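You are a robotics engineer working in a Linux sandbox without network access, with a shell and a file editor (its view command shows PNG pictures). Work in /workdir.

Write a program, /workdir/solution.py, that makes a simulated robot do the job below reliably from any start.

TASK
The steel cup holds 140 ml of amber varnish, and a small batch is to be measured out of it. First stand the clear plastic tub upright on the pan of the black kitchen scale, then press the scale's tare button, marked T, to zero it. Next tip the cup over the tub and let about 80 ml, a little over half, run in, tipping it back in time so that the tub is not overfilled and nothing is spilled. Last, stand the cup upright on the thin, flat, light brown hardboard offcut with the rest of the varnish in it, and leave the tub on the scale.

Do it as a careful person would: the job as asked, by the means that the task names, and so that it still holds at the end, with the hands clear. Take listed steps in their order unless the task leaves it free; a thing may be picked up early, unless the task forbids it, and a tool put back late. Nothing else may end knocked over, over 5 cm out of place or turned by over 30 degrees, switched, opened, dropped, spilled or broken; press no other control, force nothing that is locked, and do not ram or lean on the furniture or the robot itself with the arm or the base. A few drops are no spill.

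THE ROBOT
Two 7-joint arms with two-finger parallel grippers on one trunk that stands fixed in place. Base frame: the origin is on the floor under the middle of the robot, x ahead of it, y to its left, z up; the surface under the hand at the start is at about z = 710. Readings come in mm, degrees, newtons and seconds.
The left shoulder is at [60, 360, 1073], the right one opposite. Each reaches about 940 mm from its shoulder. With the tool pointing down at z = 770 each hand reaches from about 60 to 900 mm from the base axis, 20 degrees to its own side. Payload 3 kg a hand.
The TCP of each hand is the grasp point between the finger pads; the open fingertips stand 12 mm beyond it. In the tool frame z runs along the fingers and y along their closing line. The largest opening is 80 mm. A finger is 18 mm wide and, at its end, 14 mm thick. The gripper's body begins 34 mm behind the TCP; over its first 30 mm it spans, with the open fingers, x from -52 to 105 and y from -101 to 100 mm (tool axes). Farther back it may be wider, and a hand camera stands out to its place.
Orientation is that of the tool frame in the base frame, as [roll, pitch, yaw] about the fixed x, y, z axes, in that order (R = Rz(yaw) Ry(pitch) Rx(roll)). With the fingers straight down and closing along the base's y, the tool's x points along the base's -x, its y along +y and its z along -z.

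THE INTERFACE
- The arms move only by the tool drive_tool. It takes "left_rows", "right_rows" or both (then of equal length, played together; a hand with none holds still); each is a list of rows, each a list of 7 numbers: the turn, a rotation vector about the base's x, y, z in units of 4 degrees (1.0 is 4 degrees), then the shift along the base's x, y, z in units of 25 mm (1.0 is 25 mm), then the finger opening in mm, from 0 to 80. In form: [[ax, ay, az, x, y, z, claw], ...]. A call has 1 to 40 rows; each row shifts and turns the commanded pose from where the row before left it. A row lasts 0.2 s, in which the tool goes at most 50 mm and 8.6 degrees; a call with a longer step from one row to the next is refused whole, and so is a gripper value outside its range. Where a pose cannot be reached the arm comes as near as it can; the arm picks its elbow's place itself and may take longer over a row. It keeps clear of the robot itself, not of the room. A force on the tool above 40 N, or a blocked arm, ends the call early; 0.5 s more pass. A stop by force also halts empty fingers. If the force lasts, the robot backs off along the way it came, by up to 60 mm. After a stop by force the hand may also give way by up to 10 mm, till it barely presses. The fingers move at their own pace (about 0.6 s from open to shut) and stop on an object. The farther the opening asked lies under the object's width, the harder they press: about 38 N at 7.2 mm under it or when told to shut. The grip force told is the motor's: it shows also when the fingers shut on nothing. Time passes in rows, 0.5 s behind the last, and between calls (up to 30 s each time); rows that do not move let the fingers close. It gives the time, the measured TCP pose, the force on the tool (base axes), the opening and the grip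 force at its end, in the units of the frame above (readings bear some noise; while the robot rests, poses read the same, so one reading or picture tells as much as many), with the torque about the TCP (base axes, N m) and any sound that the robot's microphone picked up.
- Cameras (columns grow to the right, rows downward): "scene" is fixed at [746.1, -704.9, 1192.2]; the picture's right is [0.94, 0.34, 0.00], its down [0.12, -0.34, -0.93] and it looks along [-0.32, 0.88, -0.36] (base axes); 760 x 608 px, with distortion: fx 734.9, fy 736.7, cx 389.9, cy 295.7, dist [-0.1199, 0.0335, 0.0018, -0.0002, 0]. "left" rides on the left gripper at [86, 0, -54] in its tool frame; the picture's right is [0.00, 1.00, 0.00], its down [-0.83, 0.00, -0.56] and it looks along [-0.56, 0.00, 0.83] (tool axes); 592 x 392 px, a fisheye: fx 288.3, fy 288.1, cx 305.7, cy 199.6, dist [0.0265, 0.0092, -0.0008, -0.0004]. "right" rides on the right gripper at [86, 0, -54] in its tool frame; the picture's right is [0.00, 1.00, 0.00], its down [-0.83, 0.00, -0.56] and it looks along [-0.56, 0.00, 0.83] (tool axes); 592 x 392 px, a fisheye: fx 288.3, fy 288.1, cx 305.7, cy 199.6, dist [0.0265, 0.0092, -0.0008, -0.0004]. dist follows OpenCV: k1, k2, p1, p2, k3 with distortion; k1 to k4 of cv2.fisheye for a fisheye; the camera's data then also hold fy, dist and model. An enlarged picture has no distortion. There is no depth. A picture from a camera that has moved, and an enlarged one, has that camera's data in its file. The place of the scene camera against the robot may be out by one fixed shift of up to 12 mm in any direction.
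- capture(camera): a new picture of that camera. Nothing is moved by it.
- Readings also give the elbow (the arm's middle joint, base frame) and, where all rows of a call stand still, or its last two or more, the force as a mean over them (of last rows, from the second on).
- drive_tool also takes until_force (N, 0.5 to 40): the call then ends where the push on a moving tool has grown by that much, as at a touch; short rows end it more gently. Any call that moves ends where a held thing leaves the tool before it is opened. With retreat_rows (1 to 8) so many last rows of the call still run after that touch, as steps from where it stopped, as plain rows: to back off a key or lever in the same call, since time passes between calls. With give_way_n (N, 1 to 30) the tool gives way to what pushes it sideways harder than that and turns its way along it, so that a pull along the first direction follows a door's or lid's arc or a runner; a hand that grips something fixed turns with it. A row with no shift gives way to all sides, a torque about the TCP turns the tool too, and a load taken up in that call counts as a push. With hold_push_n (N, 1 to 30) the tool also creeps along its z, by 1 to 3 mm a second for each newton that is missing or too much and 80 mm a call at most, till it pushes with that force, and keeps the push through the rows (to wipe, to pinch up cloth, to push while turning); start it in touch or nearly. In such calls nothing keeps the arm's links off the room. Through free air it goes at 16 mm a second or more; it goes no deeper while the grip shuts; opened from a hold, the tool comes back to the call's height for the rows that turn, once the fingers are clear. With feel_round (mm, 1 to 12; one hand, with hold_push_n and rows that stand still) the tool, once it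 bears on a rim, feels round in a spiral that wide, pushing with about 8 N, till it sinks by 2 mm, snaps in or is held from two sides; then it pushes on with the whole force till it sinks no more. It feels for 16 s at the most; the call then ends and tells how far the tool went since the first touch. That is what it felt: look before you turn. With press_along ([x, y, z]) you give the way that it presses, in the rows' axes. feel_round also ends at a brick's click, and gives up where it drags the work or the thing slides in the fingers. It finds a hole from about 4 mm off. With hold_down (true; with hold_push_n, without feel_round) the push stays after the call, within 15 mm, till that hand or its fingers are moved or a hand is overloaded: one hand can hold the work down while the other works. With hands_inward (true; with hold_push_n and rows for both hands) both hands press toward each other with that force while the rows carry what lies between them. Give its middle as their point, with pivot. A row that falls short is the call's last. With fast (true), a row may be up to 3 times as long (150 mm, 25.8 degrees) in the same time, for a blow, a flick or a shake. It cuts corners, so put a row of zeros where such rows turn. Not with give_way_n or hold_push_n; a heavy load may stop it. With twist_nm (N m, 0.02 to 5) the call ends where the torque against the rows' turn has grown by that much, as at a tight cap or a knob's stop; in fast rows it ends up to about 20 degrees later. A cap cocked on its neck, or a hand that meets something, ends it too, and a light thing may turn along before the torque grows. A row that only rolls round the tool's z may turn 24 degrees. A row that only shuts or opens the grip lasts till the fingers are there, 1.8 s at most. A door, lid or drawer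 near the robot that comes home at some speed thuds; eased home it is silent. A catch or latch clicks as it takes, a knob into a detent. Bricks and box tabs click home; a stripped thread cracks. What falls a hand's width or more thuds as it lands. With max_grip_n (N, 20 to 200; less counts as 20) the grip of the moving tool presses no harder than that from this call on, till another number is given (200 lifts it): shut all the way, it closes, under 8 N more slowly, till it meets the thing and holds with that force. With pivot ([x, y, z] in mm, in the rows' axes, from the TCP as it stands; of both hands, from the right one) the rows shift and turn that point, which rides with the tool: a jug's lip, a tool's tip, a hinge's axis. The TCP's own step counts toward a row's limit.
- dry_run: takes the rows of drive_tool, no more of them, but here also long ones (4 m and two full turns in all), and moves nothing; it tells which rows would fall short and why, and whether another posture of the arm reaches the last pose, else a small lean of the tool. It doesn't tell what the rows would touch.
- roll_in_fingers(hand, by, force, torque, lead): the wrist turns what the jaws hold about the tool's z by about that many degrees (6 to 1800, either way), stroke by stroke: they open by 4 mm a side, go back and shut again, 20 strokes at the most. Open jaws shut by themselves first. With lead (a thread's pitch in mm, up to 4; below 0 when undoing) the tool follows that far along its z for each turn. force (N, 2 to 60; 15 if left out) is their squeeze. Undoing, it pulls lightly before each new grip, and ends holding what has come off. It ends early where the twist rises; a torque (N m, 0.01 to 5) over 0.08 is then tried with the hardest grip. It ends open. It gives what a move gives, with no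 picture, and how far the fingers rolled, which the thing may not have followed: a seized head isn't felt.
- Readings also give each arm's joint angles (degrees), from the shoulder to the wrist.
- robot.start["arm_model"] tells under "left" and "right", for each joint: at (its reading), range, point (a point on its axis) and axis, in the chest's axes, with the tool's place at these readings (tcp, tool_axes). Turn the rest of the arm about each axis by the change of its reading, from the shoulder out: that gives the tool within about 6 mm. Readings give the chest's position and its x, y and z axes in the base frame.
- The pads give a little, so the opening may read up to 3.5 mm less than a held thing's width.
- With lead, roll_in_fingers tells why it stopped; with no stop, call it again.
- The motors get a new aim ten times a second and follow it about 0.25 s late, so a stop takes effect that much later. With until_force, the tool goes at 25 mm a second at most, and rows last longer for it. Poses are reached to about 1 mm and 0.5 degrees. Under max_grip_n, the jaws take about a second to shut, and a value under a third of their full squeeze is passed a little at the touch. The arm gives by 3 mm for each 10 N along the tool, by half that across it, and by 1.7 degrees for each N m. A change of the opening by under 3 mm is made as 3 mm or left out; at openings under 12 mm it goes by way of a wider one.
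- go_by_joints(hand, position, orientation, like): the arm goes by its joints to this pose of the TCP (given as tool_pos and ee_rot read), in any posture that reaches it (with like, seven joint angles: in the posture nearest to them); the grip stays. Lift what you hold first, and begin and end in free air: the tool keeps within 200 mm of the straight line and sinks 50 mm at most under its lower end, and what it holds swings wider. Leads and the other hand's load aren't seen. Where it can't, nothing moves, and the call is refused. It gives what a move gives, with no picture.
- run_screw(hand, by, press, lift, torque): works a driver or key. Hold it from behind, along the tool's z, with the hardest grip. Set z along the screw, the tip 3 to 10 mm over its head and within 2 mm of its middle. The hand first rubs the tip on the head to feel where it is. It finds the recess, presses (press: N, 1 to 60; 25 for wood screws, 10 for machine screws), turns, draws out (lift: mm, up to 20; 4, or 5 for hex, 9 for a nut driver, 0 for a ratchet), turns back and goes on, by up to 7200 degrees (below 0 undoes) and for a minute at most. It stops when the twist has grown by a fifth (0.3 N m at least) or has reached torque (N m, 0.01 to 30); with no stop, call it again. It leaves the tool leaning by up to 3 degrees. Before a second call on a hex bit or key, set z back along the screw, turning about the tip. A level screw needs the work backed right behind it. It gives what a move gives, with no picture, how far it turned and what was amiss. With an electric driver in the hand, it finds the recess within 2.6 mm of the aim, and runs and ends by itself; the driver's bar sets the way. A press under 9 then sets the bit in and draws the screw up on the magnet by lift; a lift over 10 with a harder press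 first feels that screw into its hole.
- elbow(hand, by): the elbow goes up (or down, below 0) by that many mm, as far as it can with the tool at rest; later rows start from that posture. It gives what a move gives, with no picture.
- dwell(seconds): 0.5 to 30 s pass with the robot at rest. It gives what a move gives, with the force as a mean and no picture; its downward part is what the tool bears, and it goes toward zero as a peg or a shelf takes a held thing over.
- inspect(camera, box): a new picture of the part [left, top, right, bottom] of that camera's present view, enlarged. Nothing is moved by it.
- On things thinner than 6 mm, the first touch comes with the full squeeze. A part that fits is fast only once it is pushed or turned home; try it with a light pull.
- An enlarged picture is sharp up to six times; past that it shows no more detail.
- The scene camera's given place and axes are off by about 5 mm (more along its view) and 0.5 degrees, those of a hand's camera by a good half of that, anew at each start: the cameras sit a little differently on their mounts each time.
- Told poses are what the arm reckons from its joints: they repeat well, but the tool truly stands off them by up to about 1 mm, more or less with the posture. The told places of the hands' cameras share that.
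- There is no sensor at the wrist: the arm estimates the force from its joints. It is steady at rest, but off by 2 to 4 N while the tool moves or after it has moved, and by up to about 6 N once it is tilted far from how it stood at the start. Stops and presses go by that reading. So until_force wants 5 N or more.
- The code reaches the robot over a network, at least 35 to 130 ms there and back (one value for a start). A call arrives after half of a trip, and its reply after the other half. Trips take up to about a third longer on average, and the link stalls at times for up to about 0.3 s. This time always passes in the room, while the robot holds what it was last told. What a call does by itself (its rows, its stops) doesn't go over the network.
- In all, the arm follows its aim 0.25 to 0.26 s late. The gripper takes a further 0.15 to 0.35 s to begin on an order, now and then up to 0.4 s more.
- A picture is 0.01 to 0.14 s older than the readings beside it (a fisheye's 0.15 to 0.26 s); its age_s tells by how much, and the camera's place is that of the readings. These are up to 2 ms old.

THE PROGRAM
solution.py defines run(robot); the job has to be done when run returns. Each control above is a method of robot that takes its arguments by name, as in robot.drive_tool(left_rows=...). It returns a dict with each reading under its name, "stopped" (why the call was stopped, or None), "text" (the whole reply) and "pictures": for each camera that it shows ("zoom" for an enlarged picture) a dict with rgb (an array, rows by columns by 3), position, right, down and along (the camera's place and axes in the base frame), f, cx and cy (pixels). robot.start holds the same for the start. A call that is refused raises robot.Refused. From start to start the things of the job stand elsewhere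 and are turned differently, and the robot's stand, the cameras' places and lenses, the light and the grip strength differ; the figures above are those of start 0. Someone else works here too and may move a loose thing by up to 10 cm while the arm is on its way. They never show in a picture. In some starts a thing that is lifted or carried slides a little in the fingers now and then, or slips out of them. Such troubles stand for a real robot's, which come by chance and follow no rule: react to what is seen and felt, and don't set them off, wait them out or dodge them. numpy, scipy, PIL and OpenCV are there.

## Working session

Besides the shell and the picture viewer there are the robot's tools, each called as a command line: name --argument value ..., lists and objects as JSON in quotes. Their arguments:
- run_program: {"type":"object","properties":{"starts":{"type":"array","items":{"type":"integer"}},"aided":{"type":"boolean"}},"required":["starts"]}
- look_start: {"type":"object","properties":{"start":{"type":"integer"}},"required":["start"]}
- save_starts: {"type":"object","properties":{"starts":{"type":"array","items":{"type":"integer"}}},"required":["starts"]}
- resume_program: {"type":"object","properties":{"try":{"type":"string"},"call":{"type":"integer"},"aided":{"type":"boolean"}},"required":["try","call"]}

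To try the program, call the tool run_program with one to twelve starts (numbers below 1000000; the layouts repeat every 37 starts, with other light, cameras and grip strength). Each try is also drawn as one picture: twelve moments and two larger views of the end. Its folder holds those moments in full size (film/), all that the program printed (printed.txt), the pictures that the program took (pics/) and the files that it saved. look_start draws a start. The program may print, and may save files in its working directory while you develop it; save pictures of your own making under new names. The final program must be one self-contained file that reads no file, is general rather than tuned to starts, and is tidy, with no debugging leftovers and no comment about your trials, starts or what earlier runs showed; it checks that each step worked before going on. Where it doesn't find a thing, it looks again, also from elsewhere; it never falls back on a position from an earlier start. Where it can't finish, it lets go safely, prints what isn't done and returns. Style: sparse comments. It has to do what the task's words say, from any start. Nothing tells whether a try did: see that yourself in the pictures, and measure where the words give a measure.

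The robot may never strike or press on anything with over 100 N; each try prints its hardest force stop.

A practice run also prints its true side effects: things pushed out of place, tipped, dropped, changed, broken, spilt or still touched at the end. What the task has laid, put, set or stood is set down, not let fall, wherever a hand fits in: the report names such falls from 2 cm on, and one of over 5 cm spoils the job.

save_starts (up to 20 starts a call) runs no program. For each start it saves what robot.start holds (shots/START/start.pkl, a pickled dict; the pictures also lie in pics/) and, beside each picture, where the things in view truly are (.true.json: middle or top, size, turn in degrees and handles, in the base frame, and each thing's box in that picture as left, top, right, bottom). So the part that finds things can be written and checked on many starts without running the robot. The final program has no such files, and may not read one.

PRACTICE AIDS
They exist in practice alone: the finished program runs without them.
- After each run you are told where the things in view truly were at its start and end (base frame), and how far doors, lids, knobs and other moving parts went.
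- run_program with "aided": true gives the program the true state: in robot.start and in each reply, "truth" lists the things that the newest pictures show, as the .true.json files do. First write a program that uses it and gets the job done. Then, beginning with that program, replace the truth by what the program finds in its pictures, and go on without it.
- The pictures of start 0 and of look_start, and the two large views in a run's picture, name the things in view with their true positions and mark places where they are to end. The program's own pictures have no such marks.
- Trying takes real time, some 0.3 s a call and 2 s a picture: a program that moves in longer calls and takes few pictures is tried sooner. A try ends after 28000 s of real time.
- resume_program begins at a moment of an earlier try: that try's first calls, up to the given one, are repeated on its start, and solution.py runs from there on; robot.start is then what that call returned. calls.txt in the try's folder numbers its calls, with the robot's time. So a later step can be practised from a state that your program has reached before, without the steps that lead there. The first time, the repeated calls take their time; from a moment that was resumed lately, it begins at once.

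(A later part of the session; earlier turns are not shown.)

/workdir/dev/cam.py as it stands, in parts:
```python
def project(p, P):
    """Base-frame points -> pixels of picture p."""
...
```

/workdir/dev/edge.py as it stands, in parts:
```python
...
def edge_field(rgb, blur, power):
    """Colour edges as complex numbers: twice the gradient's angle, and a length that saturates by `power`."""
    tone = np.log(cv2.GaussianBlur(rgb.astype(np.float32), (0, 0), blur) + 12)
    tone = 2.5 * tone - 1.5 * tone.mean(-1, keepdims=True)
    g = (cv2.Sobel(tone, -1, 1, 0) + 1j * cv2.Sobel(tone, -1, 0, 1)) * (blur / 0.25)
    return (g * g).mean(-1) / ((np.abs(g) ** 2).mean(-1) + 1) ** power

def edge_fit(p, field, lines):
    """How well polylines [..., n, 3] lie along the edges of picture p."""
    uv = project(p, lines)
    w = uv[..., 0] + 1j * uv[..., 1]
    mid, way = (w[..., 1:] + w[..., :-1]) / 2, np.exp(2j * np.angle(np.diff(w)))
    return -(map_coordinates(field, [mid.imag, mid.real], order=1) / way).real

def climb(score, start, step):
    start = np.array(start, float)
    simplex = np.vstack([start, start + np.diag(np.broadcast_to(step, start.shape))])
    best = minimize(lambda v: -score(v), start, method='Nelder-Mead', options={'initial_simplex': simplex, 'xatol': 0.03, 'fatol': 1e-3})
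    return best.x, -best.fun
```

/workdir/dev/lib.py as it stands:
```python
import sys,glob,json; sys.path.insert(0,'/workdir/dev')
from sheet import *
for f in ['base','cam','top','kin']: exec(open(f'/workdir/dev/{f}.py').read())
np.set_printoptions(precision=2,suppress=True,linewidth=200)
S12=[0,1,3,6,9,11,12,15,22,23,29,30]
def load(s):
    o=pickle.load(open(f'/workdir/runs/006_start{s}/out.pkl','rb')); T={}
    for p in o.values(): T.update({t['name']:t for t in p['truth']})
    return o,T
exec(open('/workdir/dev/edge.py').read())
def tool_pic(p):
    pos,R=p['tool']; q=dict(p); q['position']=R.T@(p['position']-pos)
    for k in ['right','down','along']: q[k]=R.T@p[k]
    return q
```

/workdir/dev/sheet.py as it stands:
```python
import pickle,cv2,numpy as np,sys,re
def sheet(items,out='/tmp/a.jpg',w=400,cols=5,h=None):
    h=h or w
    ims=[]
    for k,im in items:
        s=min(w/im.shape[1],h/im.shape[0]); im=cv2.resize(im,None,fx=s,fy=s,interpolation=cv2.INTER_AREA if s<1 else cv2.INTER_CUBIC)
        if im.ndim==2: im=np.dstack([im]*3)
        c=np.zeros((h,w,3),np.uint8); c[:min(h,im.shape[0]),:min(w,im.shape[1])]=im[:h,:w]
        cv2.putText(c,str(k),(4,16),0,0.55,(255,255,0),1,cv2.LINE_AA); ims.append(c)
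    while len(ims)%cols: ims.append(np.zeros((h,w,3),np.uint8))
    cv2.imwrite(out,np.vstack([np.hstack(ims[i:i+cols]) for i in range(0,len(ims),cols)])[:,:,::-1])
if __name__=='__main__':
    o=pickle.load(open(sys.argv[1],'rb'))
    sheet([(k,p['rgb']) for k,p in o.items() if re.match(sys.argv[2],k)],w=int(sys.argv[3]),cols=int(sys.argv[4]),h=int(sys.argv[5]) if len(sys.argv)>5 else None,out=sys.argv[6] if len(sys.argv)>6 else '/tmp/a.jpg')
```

View /tmp/a.jpg

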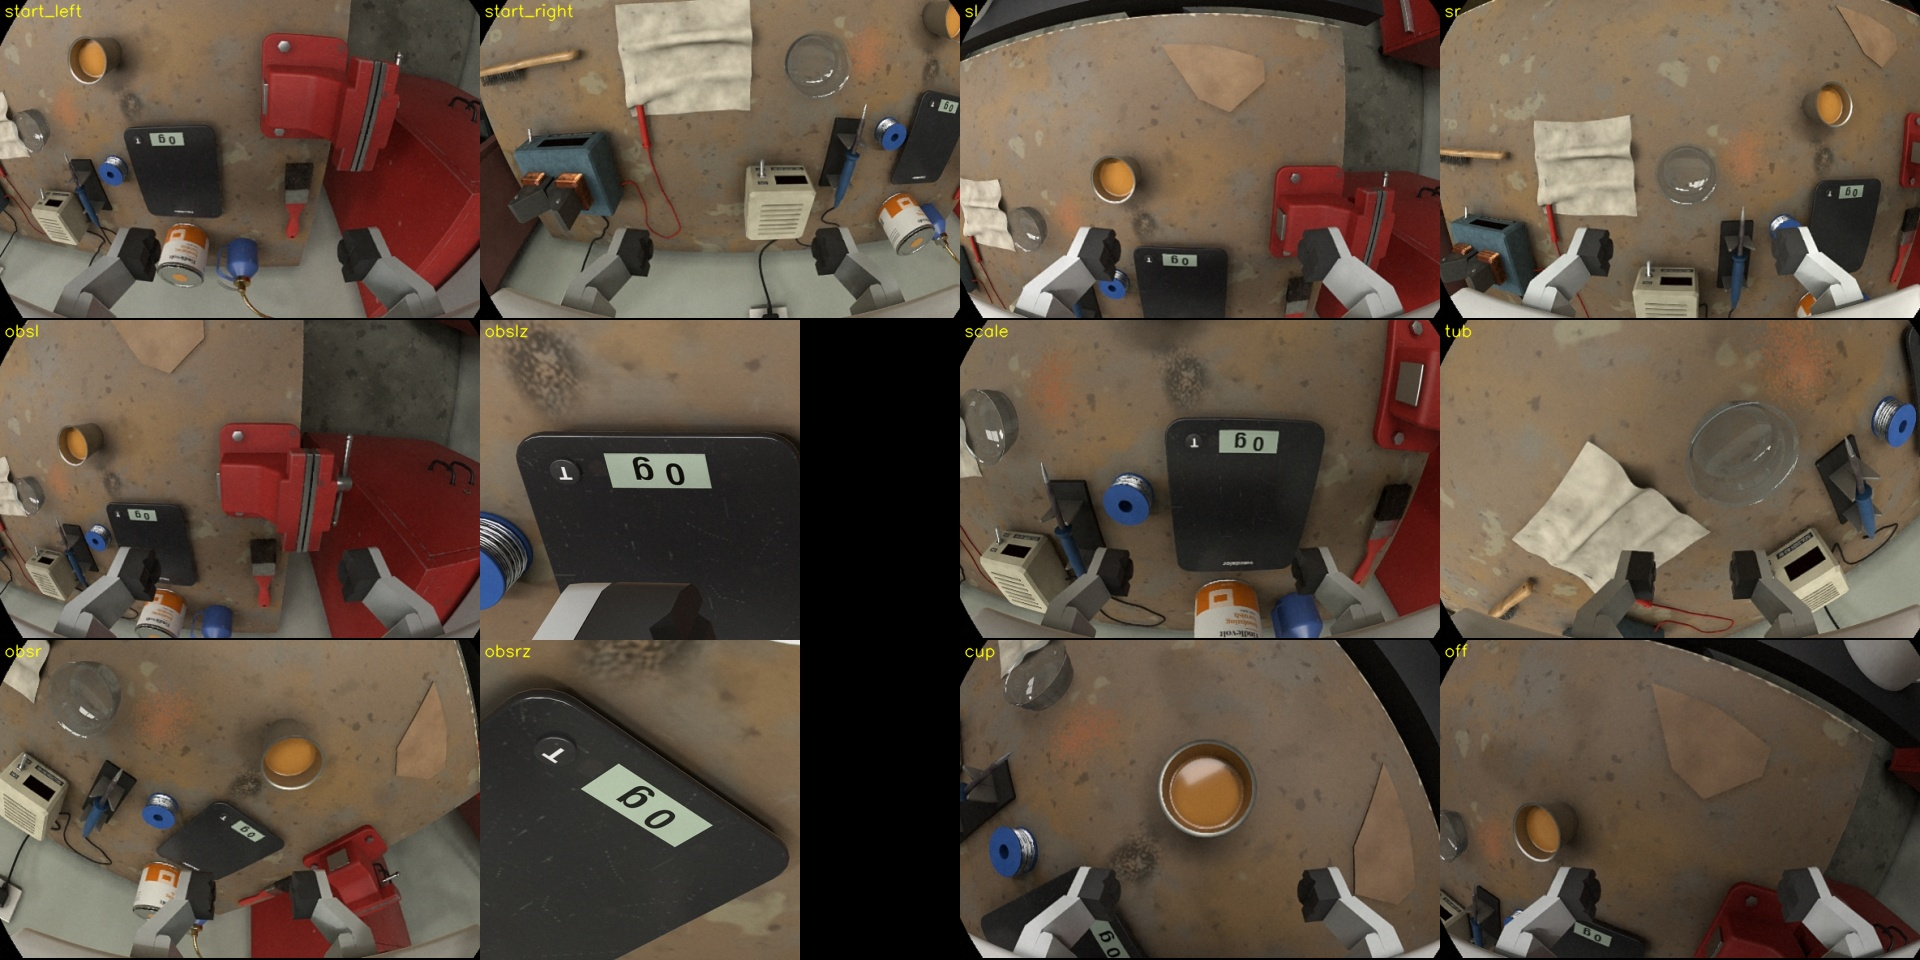

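```bash
cd /workdir; cat > /tmp/t.py <<'EOF'
exec(open('/workdir/dev/lib.py').read())
o,T=load(3)
for k,t in T.items(): print(k,{a:b for a,b in t.items() if a not in('name','box')})
print({k:(v if k not in('rgb','truth') else 0) for k,v in o['sl'].items()})
for s in range(37):
    st=pickle.load(open(f'shots/{s}/start.pkl','rb'))
    T={}
    for f in glob.glob(f'shots/{s}/pics/*.true.json'):
        j=json.load(open(f)); j=j if isinstance(j,list) else j.get('things',j)
        T.update({t['name']:t for t in j})
    g=lambda n,k='centre': np.round(T[n][k][:2]).astype(int).tolist() if n in T else None
    print(s,'btn',g('kitchen scale tare button'),'tub',g('clear plastic tub'),'cup',g('steel varnish cup'),'off',g('hardboard offcut'),T.get('hardboard offcut',{}).get('turn'), st['left_tool_pos'],st['right_tool_pos'])
EOF
python3 /tmp/t.py
```

```text
clear plastic tub {'centre': [574.0, -195.0, 732.0], 'size': [98.0, 96.0, 44.0], 'yaw': -29.0, 'tilt': 0, 'foot_top_z': [710.0, 754.0]}
kitchen scale pan {'top': [718.0, 120.0, 728.0], 'size': [146.0, 140.0], 'yaw': -90.0}
kitchen scale tare button {'centre': [614.0, 65.0, 729.0], 'handles': [[614.0, 65.0, 731.0]], 'moves': 'slides', 'axis': [0.0, 0.0, -1.0], 'now': -0.0, 'shut_open': [0.0, 2.0]}
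steel varnish cup {'centre': [459.0, 32.0, 742.0], 'size': [72.0, 70.0, 63.0], 'yaw': 90.0, 'tilt': 0, 'foot_top_z': [710.0, 773.0]}
hardboard offcut {'centre': [306.0, 173.0, 712.0], 'size': [108.0, 173.0, 3.0], 'yaw': -5.0, 'tilt': 0, 'foot_top_z': [710.0, 713.0]}
vice jaw {'centre': [532.0, 400.0, 780.0], 'moves': 'slides', 'axis': [0.0, 1.0, 0.0], 'now': 0.0, 'shut_open': [0.0, 80.0]}
soldering station switch {'centre': [743.0, -262.0, 744.0], 'handles': [[738.0, -262.0, 742.0]], 'moves': 'turns', 'axis': [0.0, 1.0, 0.0], 'pivot': [758.0, -262.0, 750.0], 'now': -22.0, 'shut_open': [-22.0, 22.0]}
cotton rag {'centre': [573.0, -383.0, 715.0], 'corners': [[482.0, -481.0, 713.0], [664.0, -479.0, 712.0], [658.0, -283.0, 711.0], [481.0, -289.0, 714.0]], 'top_z': 733.0, 'own_corners': [[658.0, -283.0, 711.0], [481.0, -289.0, 714.0], [482.0, -481.0, 713.0], [664.0, -479.0, 712.0]], 'lies_open': 0.87}
red test prod {'centre': [655.0, -460.0, 718.0], 'size': [130.0, 20.0, 17.0], 'yaw': 180.0, 'tilt': 0, 'foot_top_z': [710.0, 727.0]}
soldering station {'centre': [820.0, -230.0, 752.0], 'size': [120.0, 110.0, 85.0], 'yaw': 180.0, 'tilt': 0, 'foot_top_z': [710.0, 795.0]}
vice screw bar {'centre': [532.0, 475.0, 756.0], 'handles': [[532.0, 477.0, 756.0]], 'moves': 'turns', 'axis': [0.0, -1.0, 0.0], 'pivot': [532.0, 459.0, 756.0], 'now': 0.0, 'shut_open': [0.0, 200.0]}
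soldering iron {'centre': [727.0, -105.0, 752.0], 'size': [206.0, 24.0, 24.0], 'yaw': 180.0, 'tilt': 2, 'foot_top_z': [737.0, 767.0]}
soldering iron rest {'centre': [740.0, -105.0, 737.0], 'size': [150.0, 60.0, 55.0], 'yaw': 180.0, 'tilt': 0, 'foot_top_z': [710.0, 765.0]}
kitchen scale {'centre': [700.0, 120.0, 719.0], 'size': [170.0, 220.0, 18.0], 'yaw': -90.0, 'tilt': 0, 'foot_top_z': [710.0, 728.0]}
paint brush {'centre': [780.0, 360.0, 718.0], 'size': [220.0, 51.0, 17.0], 'yaw': -177.0, 'tilt': 0, 'foot_top_z': [710.0, 727.0], 'handles': [[844.0, 363.0, 718.0]]}
reel of solder {'centre': [685.0, -15.0, 725.0], 'size': [58.0, 55.0, 30.0], 'yaw': 180.0, 'tilt': 0, 'foot_top_z': [710.0, 740.0]}
lid {'centre': [900.0, 110.0, 829.0], 'size': [105.0, 105.0, 4.0], 'yaw': -90.0, 'tilt': 0, 'foot_top_z': [828.0, 831.0]}
tin of insulating varnish {'centre': [900.0, 110.0, 768.0], 'size': [106.0, 106.0, 117.0], 'yaw': -90.0, 'tilt': 0, 'foot_top_z': [710.0, 827.0]}
oil can {'centre': [950.0, 270.0, 803.0], 'size': [186.0, 78.0, 186.0], 'yaw': -120.0, 'tilt': 0, 'foot_top_z': [710.0, 896.0], 'handles': [[905.0, 191.0, 770.0]]}
red test lead {'centre': [871.0, -473.0, 713.0], 'corners': [[800.0, -534.0, 730.0], [980.0, -483.0, 712.0], [957.0, -436.0, 712.0], [721.0, -460.0, 718.0]], 'top_z': 730.0}
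{'position': array([ 379. ,  170.5, 1091.2]), 'right': array([-0.,  1.,  0.]), 'down': array([0.99, 0.  , 0.16]), 'along': array([ 0.16,  0.  , -0.99]), 'f': 288.3, 'cx': 305.7, 'cy': 199.6, 'fy': 288.1, 'dist': array([ 0.03,  0.01, -0.  , -0.  ]), 'model': 'fisheye', 'age_s': 0.191, 'rgb': 0, 'truth': 0, 'tool': (array([ 435. ,  170.1, 1004.3]), array([[-0.91, -0.  , -0.42],
       [-0.  ,  1.  ,  0.  ],
       [ 0.42,  0.01, -0.91]]))}
0 btn [614, 15] tub [478, -98] cup [593, -76] off [322, 162] None [505.6, 209.3, 1060.9] [471.2, -225.6, 988.1]
1 btn [664, 15] tub [530, -260] cup [492, -35] off [310, 105] None [619.7, 141.6, 1081.2] [533.8, -294.4, 1088.2]
2 btn [664, 65] tub [552, -112] cup [514, 15] off [332, 210] None [464.0, 235.7, 1056.7] [604.2, -153.7, 1077.2]
3 btn [614, 65] tub [574, -195] cup [459, 32] off [306, 173] None [510.6, 261.2, 1020.3] [610.9, -316.7, 1004.7]
4 btn [614, 15] tub [530, -165] cup [451, -33] off [329, 150] None [627.1, 270.3, 997.9] [584.0, -241.3, 1090.4]
5 btn [664, 15] tub [575, -144] cup [574, -12] off [364, 287] None [539.8, 232.1, 1014.9] [525.1, -254.5, 1049.9]
6 btn [614, -35] tub [464, -296] cup [465, -113] off [330, 43] None [479.7, 72.1, 1042.0] [455.0, -361.1, 1037.9]
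7 btn [614, 15] tub [552, -186] cup [464, -36] off [324, 274] None [627.6, 186.8, 1066.9] [477.0, -217.0, 1051.6]
8 btn [614, -35] tub [522, -257] cup [519, -49] off [300, 201] None [508.0, 192.8, 1050.1] [605.7, -348.5, 1080.4]
9 btn [664, 15] tub [500, -200] cup [583, -11] off [379, 293] None [560.8, 238.6, 1031.3] [639.8, -233.9, 1006.3]
10 btn [614, 65] tub [461, -138] cup [533, 17] off [319, 297] None [601.6, 258.5, 1005.4] [522.8, -237.6, 1030.1]
11 btn [614, 65] tub [453, -46] cup [545, -158] off [360, 285] None [540.6, 286.3, 1037.9] [646.1, -226.5, 1017.0]
12 btn [664, 65] tub [556, -43] cup [550, 77] off [336, -20] None [499.8, 268.3, 1023.0] [493.4, -155.9, 1051.2]
13 btn [614, 65] tub [468, -205] cup [519, 77] off [381, 254] None [579.2, 297.0, 1022.6] [493.0, -163.5, 1047.3]
14 btn [664, 65] tub [526, -128] cup [509, 16] off [325, -16] None [516.7, 237.2, 1077.0] [613.7, -320.6, 1019.4]
15 btn [614, 15] tub [449, -217] cup [459, -53] off [261, 41] None [586.9, 225.7, 1045.4] [498.6, -327.2, 1019.4]
16 btn [614, -35] tub [495, -281] cup [495, -37] off [361, 244] None [585.4, 158.9, 1045.0] [620.8, -281.8, 1022.5]
17 btn [614, 15] tub [506, -115] cup [442, 19] off [293, -62] None [645.5, 160.5, 1022.0] [556.1, -285.9, 1054.6]
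18 btn [614, -35] tub [447, -256] cup [468, -120] off [371, 119] None [529.9, 131.1, 1049.3] [584.6, -315.6, 998.3]
19 btn [664, 15] tub [509, -134] cup [554, 14] off [340, -18] None [498.9, 164.4, 1082.8] [510.6, -204.1, 1014.6]
20 btn [664, 15] tub [577, -200] cup [570, 5] off [383, 179] None [570.1, 226.4, 1021.5] [644.0, -261.9, 1018.3]
21 btn [614, 65] tub [444, -199] cup [488, -18] off [278, 319] None [588.6, 285.9, 1028.4] [495.2, -174.4, 1086.3]
22 btn [614, 15] tub [524, -217] cup [474, -26] off [261, -39] None [642.3, 236.2, 1056.2] [569.9, -364.3, 1039.9]
23 btn [664, -35] tub [506, -290] cup [582, -158] off [375, 63] None [646.7, 174.5, 1000.5] [488.6, -290.5, 997.1]
24 btn [614, 15] tub [518, -238] cup [484, -49] off [271, 139] None [643.5, 219.0, 1024.2] [460.3, -296.7, 1069.3]
25 btn [614, 65] tub [514, -104] cup [497, 56] off [269, 153] None [467.8, 253.7, 1058.8] [603.3, -155.0, 1056.9]
26 btn [614, 15] tub [489, -144] cup [476, -5] off [345, 177] None [539.1, 225.2, 1027.4] [583.5, -298.1, 1024.6]
27 btn [614, 15] tub [448, -260] cup [586, -74] off [266, 112] None [600.3, 183.1, 1005.9] [552.5, -325.0, 1088.8]
28 btn [614, 15] tub [516, -268] cup [516, -2] off [302, 157] None [558.7, 199.2, 1020.4] [538.4, -242.9, 1068.1]
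29 btn [614, -35] tub [545, -226] cup [506, -40] off [239, 230] None [646.3, 247.2, 1069.9] [610.8, -294.6, 1090.2]
30 btn [614, 15] tub [614, -268] cup [536, -89] off [328, 46] None [608.2, 191.6, 996.3] [560.1, -374.1, 1072.7]
31 btn [614, -35] tub [523, -134] cup [533, -25] off [365, 119] None [583.2, 204.7, 1052.2] [576.7, -298.0, 1039.6]
32 btn [614, 15] tub [519, -252] cup [444, -19] off [368, 270] None [625.8, 301.5, 1080.6] [486.4, -274.0, 1021.0]
33 btn [614, 15] tub [540, -120] cup [505, 24] off [331, 84] None [653.2, 214.7, 1047.7] [573.6, -211.3, 1000.8]
34 btn [614, 15] tub [480, -234] cup [512, -12] off [375, 202] None [570.3, 231.6, 1020.1] [519.2, -319.6, 1013.6]
35 btn [614, 15] tub [483, -201] cup [490, -38] off [301, 183] None [553.9, 252.3, 1061.8] [457.5, -271.5, 1042.8]
36 btn [614, -35] tub [525, -208] cup [498, -95] off [329, -79] None [479.3, 75.3, 1047.0] [522.4, -398.3, 1073.0]
```

```bash
cd /workdir; cat > dev/cal.py <<'EOF'
MOUNT = {'position': np.array([86., 0, -54]), 'right': np.array([0., 1, 0]),
         'down': np.array([-0.828, 0, -0.561]), 'along': np.array([-0.561, 0, 0.828])}
FINGER_EDGES = np.array([[[7.4, 50.2, 9.2], [7.4, 50.2, -3.6]], [[7.4, 55.7, 8.9], [7.4, 55.7, -3.7]],
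                         [[7.4, 41.7, 10.2], [7.4, 54.4, 11.0]], [[8.4, 57.1, -7.0], [8.4, 66.5, -20.9]],
                         [[6.4, 49.1, -5.2], [-9.6, 49.4, -4.8]], [[-10.6, 49.6, -7.0], [-11.6, 56.5, -19.1]]])

def mount_error(pictures):
    """How far a hand camera sits off its told place (tool axes), from where it sees the open fingers."""
    view = {**pictures[0], **MOUNT}
    lines = np.linspace(FINGER_EDGES[:, 0], FINGER_EDGES[:, 1], 10, axis=1)
    lines = np.concatenate([lines, lines * [1, -1, 1]])
    steps = np.stack(np.meshgrid(*[np.arange(-9, 9.1)] * 2, np.arange(-6, 6.1, 2)), -1).reshape(-1, 3)
    shifts = steps @ np.array([MOUNT['right'], MOUNT['down'], MOUNT['along']])
    field = np.mean([edge_field(p['rgb'], 2.0, 0.9) for p in pictures], 0)
    rough = shifts[edge_fit(view, field, lines + shifts[:, None, None]).mean((1, 2)).argmax()]
    field = np.mean([edge_field(p['rgb'], 1.0, 0.75) for p in pictures], 0)
    return -climb(lambda v: edge_fit(view, field, lines + v).mean(), rough, 0.6)[0]
EOF
cat > /tmp/t.py <<'EOF'
exec(open('/workdir/dev/lib.py').read()); exec(open('/workdir/dev/cal.py').read())
def cring(c,r,z,n=48):
    t=np.linspace(0,2*np.pi,n+1); return np.stack([c[0]+r*np.cos(t),c[1]+r*np.sin(t),np.full(n+1,float(z))],-1)
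CAL={}
E=[]
for s in S12:
    o,T=load(s)
    vl=mount_error([o['start_left'],o['sl']]); vr=mount_error([o['start_right'],o['sr']])
    CAL[s]=(vl,vr)
    out=[]
    for k,v in [('sl',vl),('cup',vl),('sr',vr),('obsr',vr)]:
        c=np.array(T['steel varnish cup']['centre'][:2])
        for use in (0,1):
            p=dict(o[k]); p['position']=p['position']+use*p['tool'][1]@v
            f=edge_field(p['rgb'],1.0,0.75)
            sc=lambda x: np.mean([edge_fit(p,f,cring(x,r,z)).mean() for r,z in[(35.5,772),(32,772)]])
            G=c+np.stack(np.meshgrid(*[np.arange(-8,8.1,1)]*2),-1).reshape(-1,2)
            x0=G[np.argmax([sc(g) for g in G])]
            x,q=climb(sc,x0,0.7); out.append(x-c)
    E.append(out); print(s,vl,vr,np.round(out,1).tolist())
E=np.array(E); print(E.mean(0)); print(E.std(0))
pickle.dump(CAL,open('/tmp/cal.pkl','wb'))
EOF
python3 /tmp/t.py
```

```text
0 [-2.51 -0.31  2.85] [-0.38  1.42  2.35] [[-0.7, -5.1], [-1.2, -1.7], [1.6, -3.7], [0.9, -2.0], [1.8, 3.0], [0.3, 3.4], [2.8, 0.9], [0.2, 1.5]]
1 [-0.97 -0.7   2.  ] [-3.    1.21 -0.22] [[0.7, 0.2], [-0.0, 0.5], [-0.3, 2.5], [-0.4, 1.7], [-2.9, 2.5], [-0.1, 3.1], [-0.4, -0.7], [1.1, 2.8]]
3 [-5.86 -0.34  6.63] [ 4.22 -2.35 -2.17] [[-0.8, -1.1], [-0.4, 1.1], [0.5, -1.3], [-0.5, 1.0], [3.5, 3.1], [0.0, 3.7], [3.2, 6.7], [2.3, 2.8]]
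6 [ 3.52  3.74 -4.16] [ 1.09 -0.08  0.26] [[-0.1, -0.1], [-0.2, -0.3], [3.0, -1.7], [-0.3, -0.1], [-0.0, -1.6], [-1.1, -1.7], [1.7, 1.6], [0.8, 0.5]]
9 [ 2.42  0.83 -4.53] [0.99 1.68 1.3 ] [[6.9, -6.6], [-9.3, 2.1], [1.4, -2.7], [1.4, -1.8], [-0.8, -1.0], [-2.5, 0.3], [2.7, -0.2], [-0.1, -0.7]]
11 [-1.21  2.24  3.47] [0.19 0.47 1.1 ] [[0.6, -9.0], [-1.7, -2.9], [3.1, -0.9], [-0.4, -0.7], [-1.7, -1.1], [-2.5, -0.8], [-0.3, -1.8], [-1.2, -1.3]]
12 [-3.92  1.02  0.83] [-2.77  0.52  3.28] [[0.7, -2.0], [2.7, -0.5], [1.2, -3.0], [-0.3, -0.5], [-2.0, -0.1], [-0.7, -1.1], [-2.4, -0.5], [-0.3, 2.0]]
15 [-3.11  4.28  0.13] [ 1.99 -0.26 -1.87] [[-4.4, -8.4], [-2.1, -3.4], [7.1, -10.7], [3.0, -5.8], [-0.3, -2.0], [-1.5, -1.0], [0.8, 1.7], [-0.1, 0.9]]
22 [ 2.98 -2.52 -4.13] [-1.49 -0.84  1.61] [[-1.1, 4.2], [-0.2, -1.0], [-1.7, 0.9], [0.5, -0.4], [-0.6, 3.6], [-0.0, 1.7], [0.1, -1.5], [1.1, -1.7]]
23 [ 0.03  1.13 -1.8 ] [ 0.6   0.45 -0.15] [[-0.0, -0.4], [1.7, -0.8], [2.6, -2.8], [2.5, -1.3], [1.8, -4.5], [1.5, -4.0], [2.9, -1.4], [2.2, -1.5]]
29 [-1.75  0.59 -2.55] [ 2.08  1.16 -6.36] [[-2.1, -1.9], [0.2, -1.7], [1.4, -3.8], [2.7, -1.0], [-0.8, -3.9], [0.4, 0.7], [0.5, -1.4], [1.1, 2.0]]
30 [ 2.78 -0.76 -1.43] [ 2.63 -2.96 -3.64] [[0.2, -0.3], [-0.9, -2.7], [1.5, -2.3], [1.8, -3.9], [-1.1, 1.5], [-1.1, 0.3], [-0.8, 2.8], [1.7, -0.0]]
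[[ 0.   -2.56]
 [-0.95 -0.95]
 [ 1.78 -2.47]
 [ 0.92 -1.24]
 [-0.26 -0.04]
 [-0.62  0.39]
 [ 0.9   0.51]
 [ 0.72  0.61]]
[[2.52 3.77]
 [2.82 1.59]
 [2.05 3.05]
 [1.28 1.94]
 [1.74 2.64]
 [1.15 2.2 ]
 [1.7  2.35]
 [1.02 1.59]]
```

```bash
cd /workdir; cat >> dev/lib.py <<'EOF'
exec(open('/workdir/dev/cal.py').read())
def cring(c,r,z,n=48):
    t=np.linspace(0,2*np.pi,n+1); return np.stack([c[0]+r*np.cos(t),c[1]+r*np.sin(t),np.full(n+1,float(z))],-1)
def calibrated(s):
    o,T=load(s); CAL=pickle.load(open('/tmp/cal.pkl','rb'))
    for k,p in o.items():
        if 'tool' in p: p['position']=p['position']+p['tool'][1]@CAL[s][0 if k in('sl','obsl','cup','off') else 1]
    return o,T
def crop(p,P,half,lines=(),k=4,cols=[(0,255,0),(255,0,255),(0,255,255)]):
    q=project(p,P); x0,y0=int(q[0]-half),int(q[1]-half)
    M=np.array([[k,0,-k*x0+(k-1)/2],[0,k,-k*y0+(k-1)/2]],float)
    im=cv2.warpAffine(p['rgb'],M,(2*half*k,2*half*k),flags=cv2.INTER_CUBIC)
    for i,L in enumerate(lines):
        uv=project(p,L)@M[:,:2].T+M[:,2]
        for a in uv.reshape(-1,2): cv2.circle(im,(int(round(a[0])),int(round(a[1]))),1,cols[i%len(cols)],-1)
    return im
EOF
cat > /tmp/t.py <<'EOF'
exec(open('/workdir/dev/lib.py').read())
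items=[]
for s in [15,30,23,29,0,9]:
    o,T=calibrated(s); c=np.array(T['steel varnish cup']['centre'][:2]); p=o['cup']
    items.append((s,crop(p,[*c,772],80,[cring(c,35.5,773),cring(c,32,773)])))
sheet(items,w=600,cols=3)
EOF
python3 /tmp/t.py
```

```text
(no output)
```

View /tmp/a.jpg

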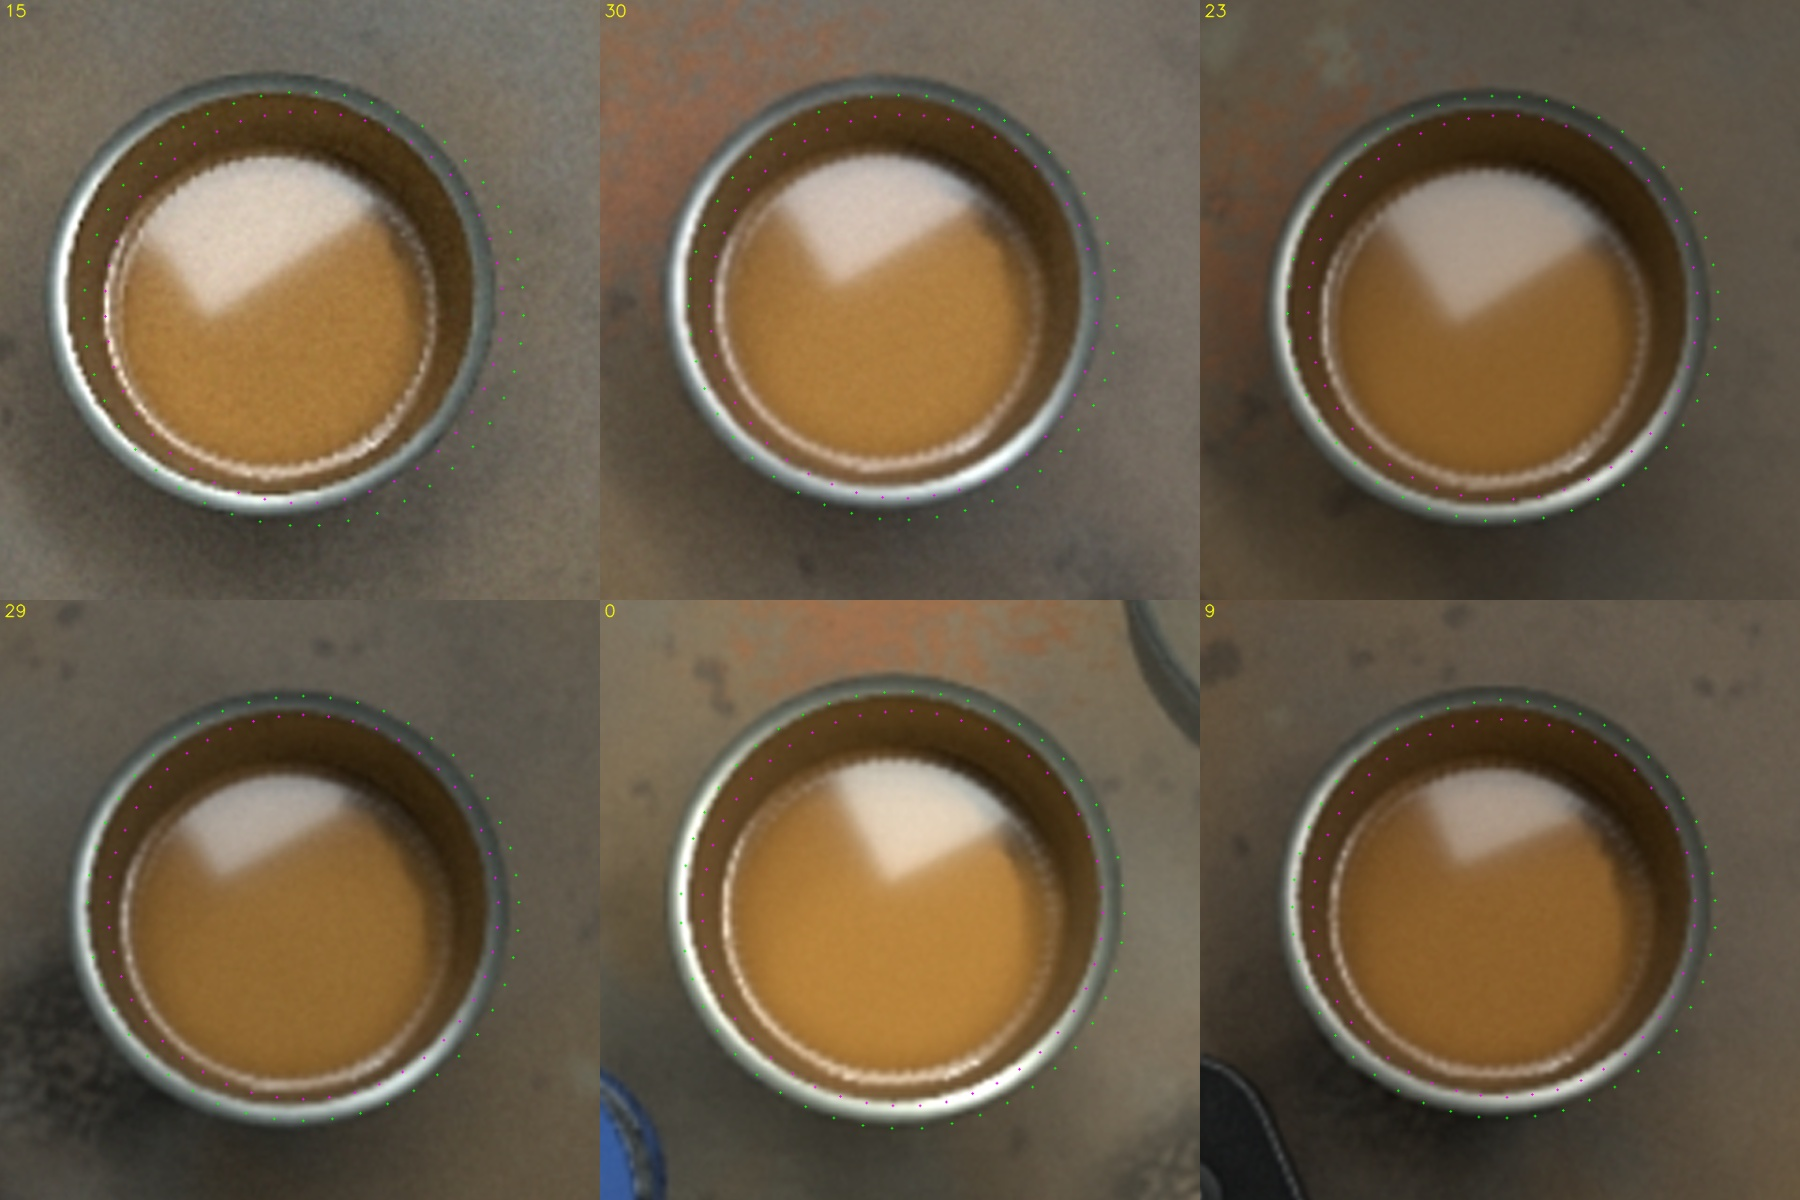

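```bash
cd /workdir; cat > /tmp/t.py <<'EOF'
exec(open('/workdir/dev/lib.py').read())
items=[]
for s in [15,30,23,29,0,9]:
    o,T=calibrated(s); c=np.array(T['clear plastic tub']['centre'][:2])
    items.append((s,crop(o['sr'],[*c,740],55,[],k=4)))
for s in [15,30,23,29,0,9]:
    o,T=calibrated(s); c=np.array(T['clear plastic tub']['centre'][:2])
    items.append((s,crop(o['tub'],[*c,740],100,[],k=3)))
for s in [1,3,6,11,12,22]:
    o,T=calibrated(s); c=np.array(T['clear plastic tub']['centre'][:2])
    items.append((s,crop(o['tub'],[*c,740],100,[cring(c,48.5,753),cring(c,40,711)],k=3)))
sheet(items,w=330,cols=6)
EOF
python3 /tmp/t.py
```

```text
(no output)
```

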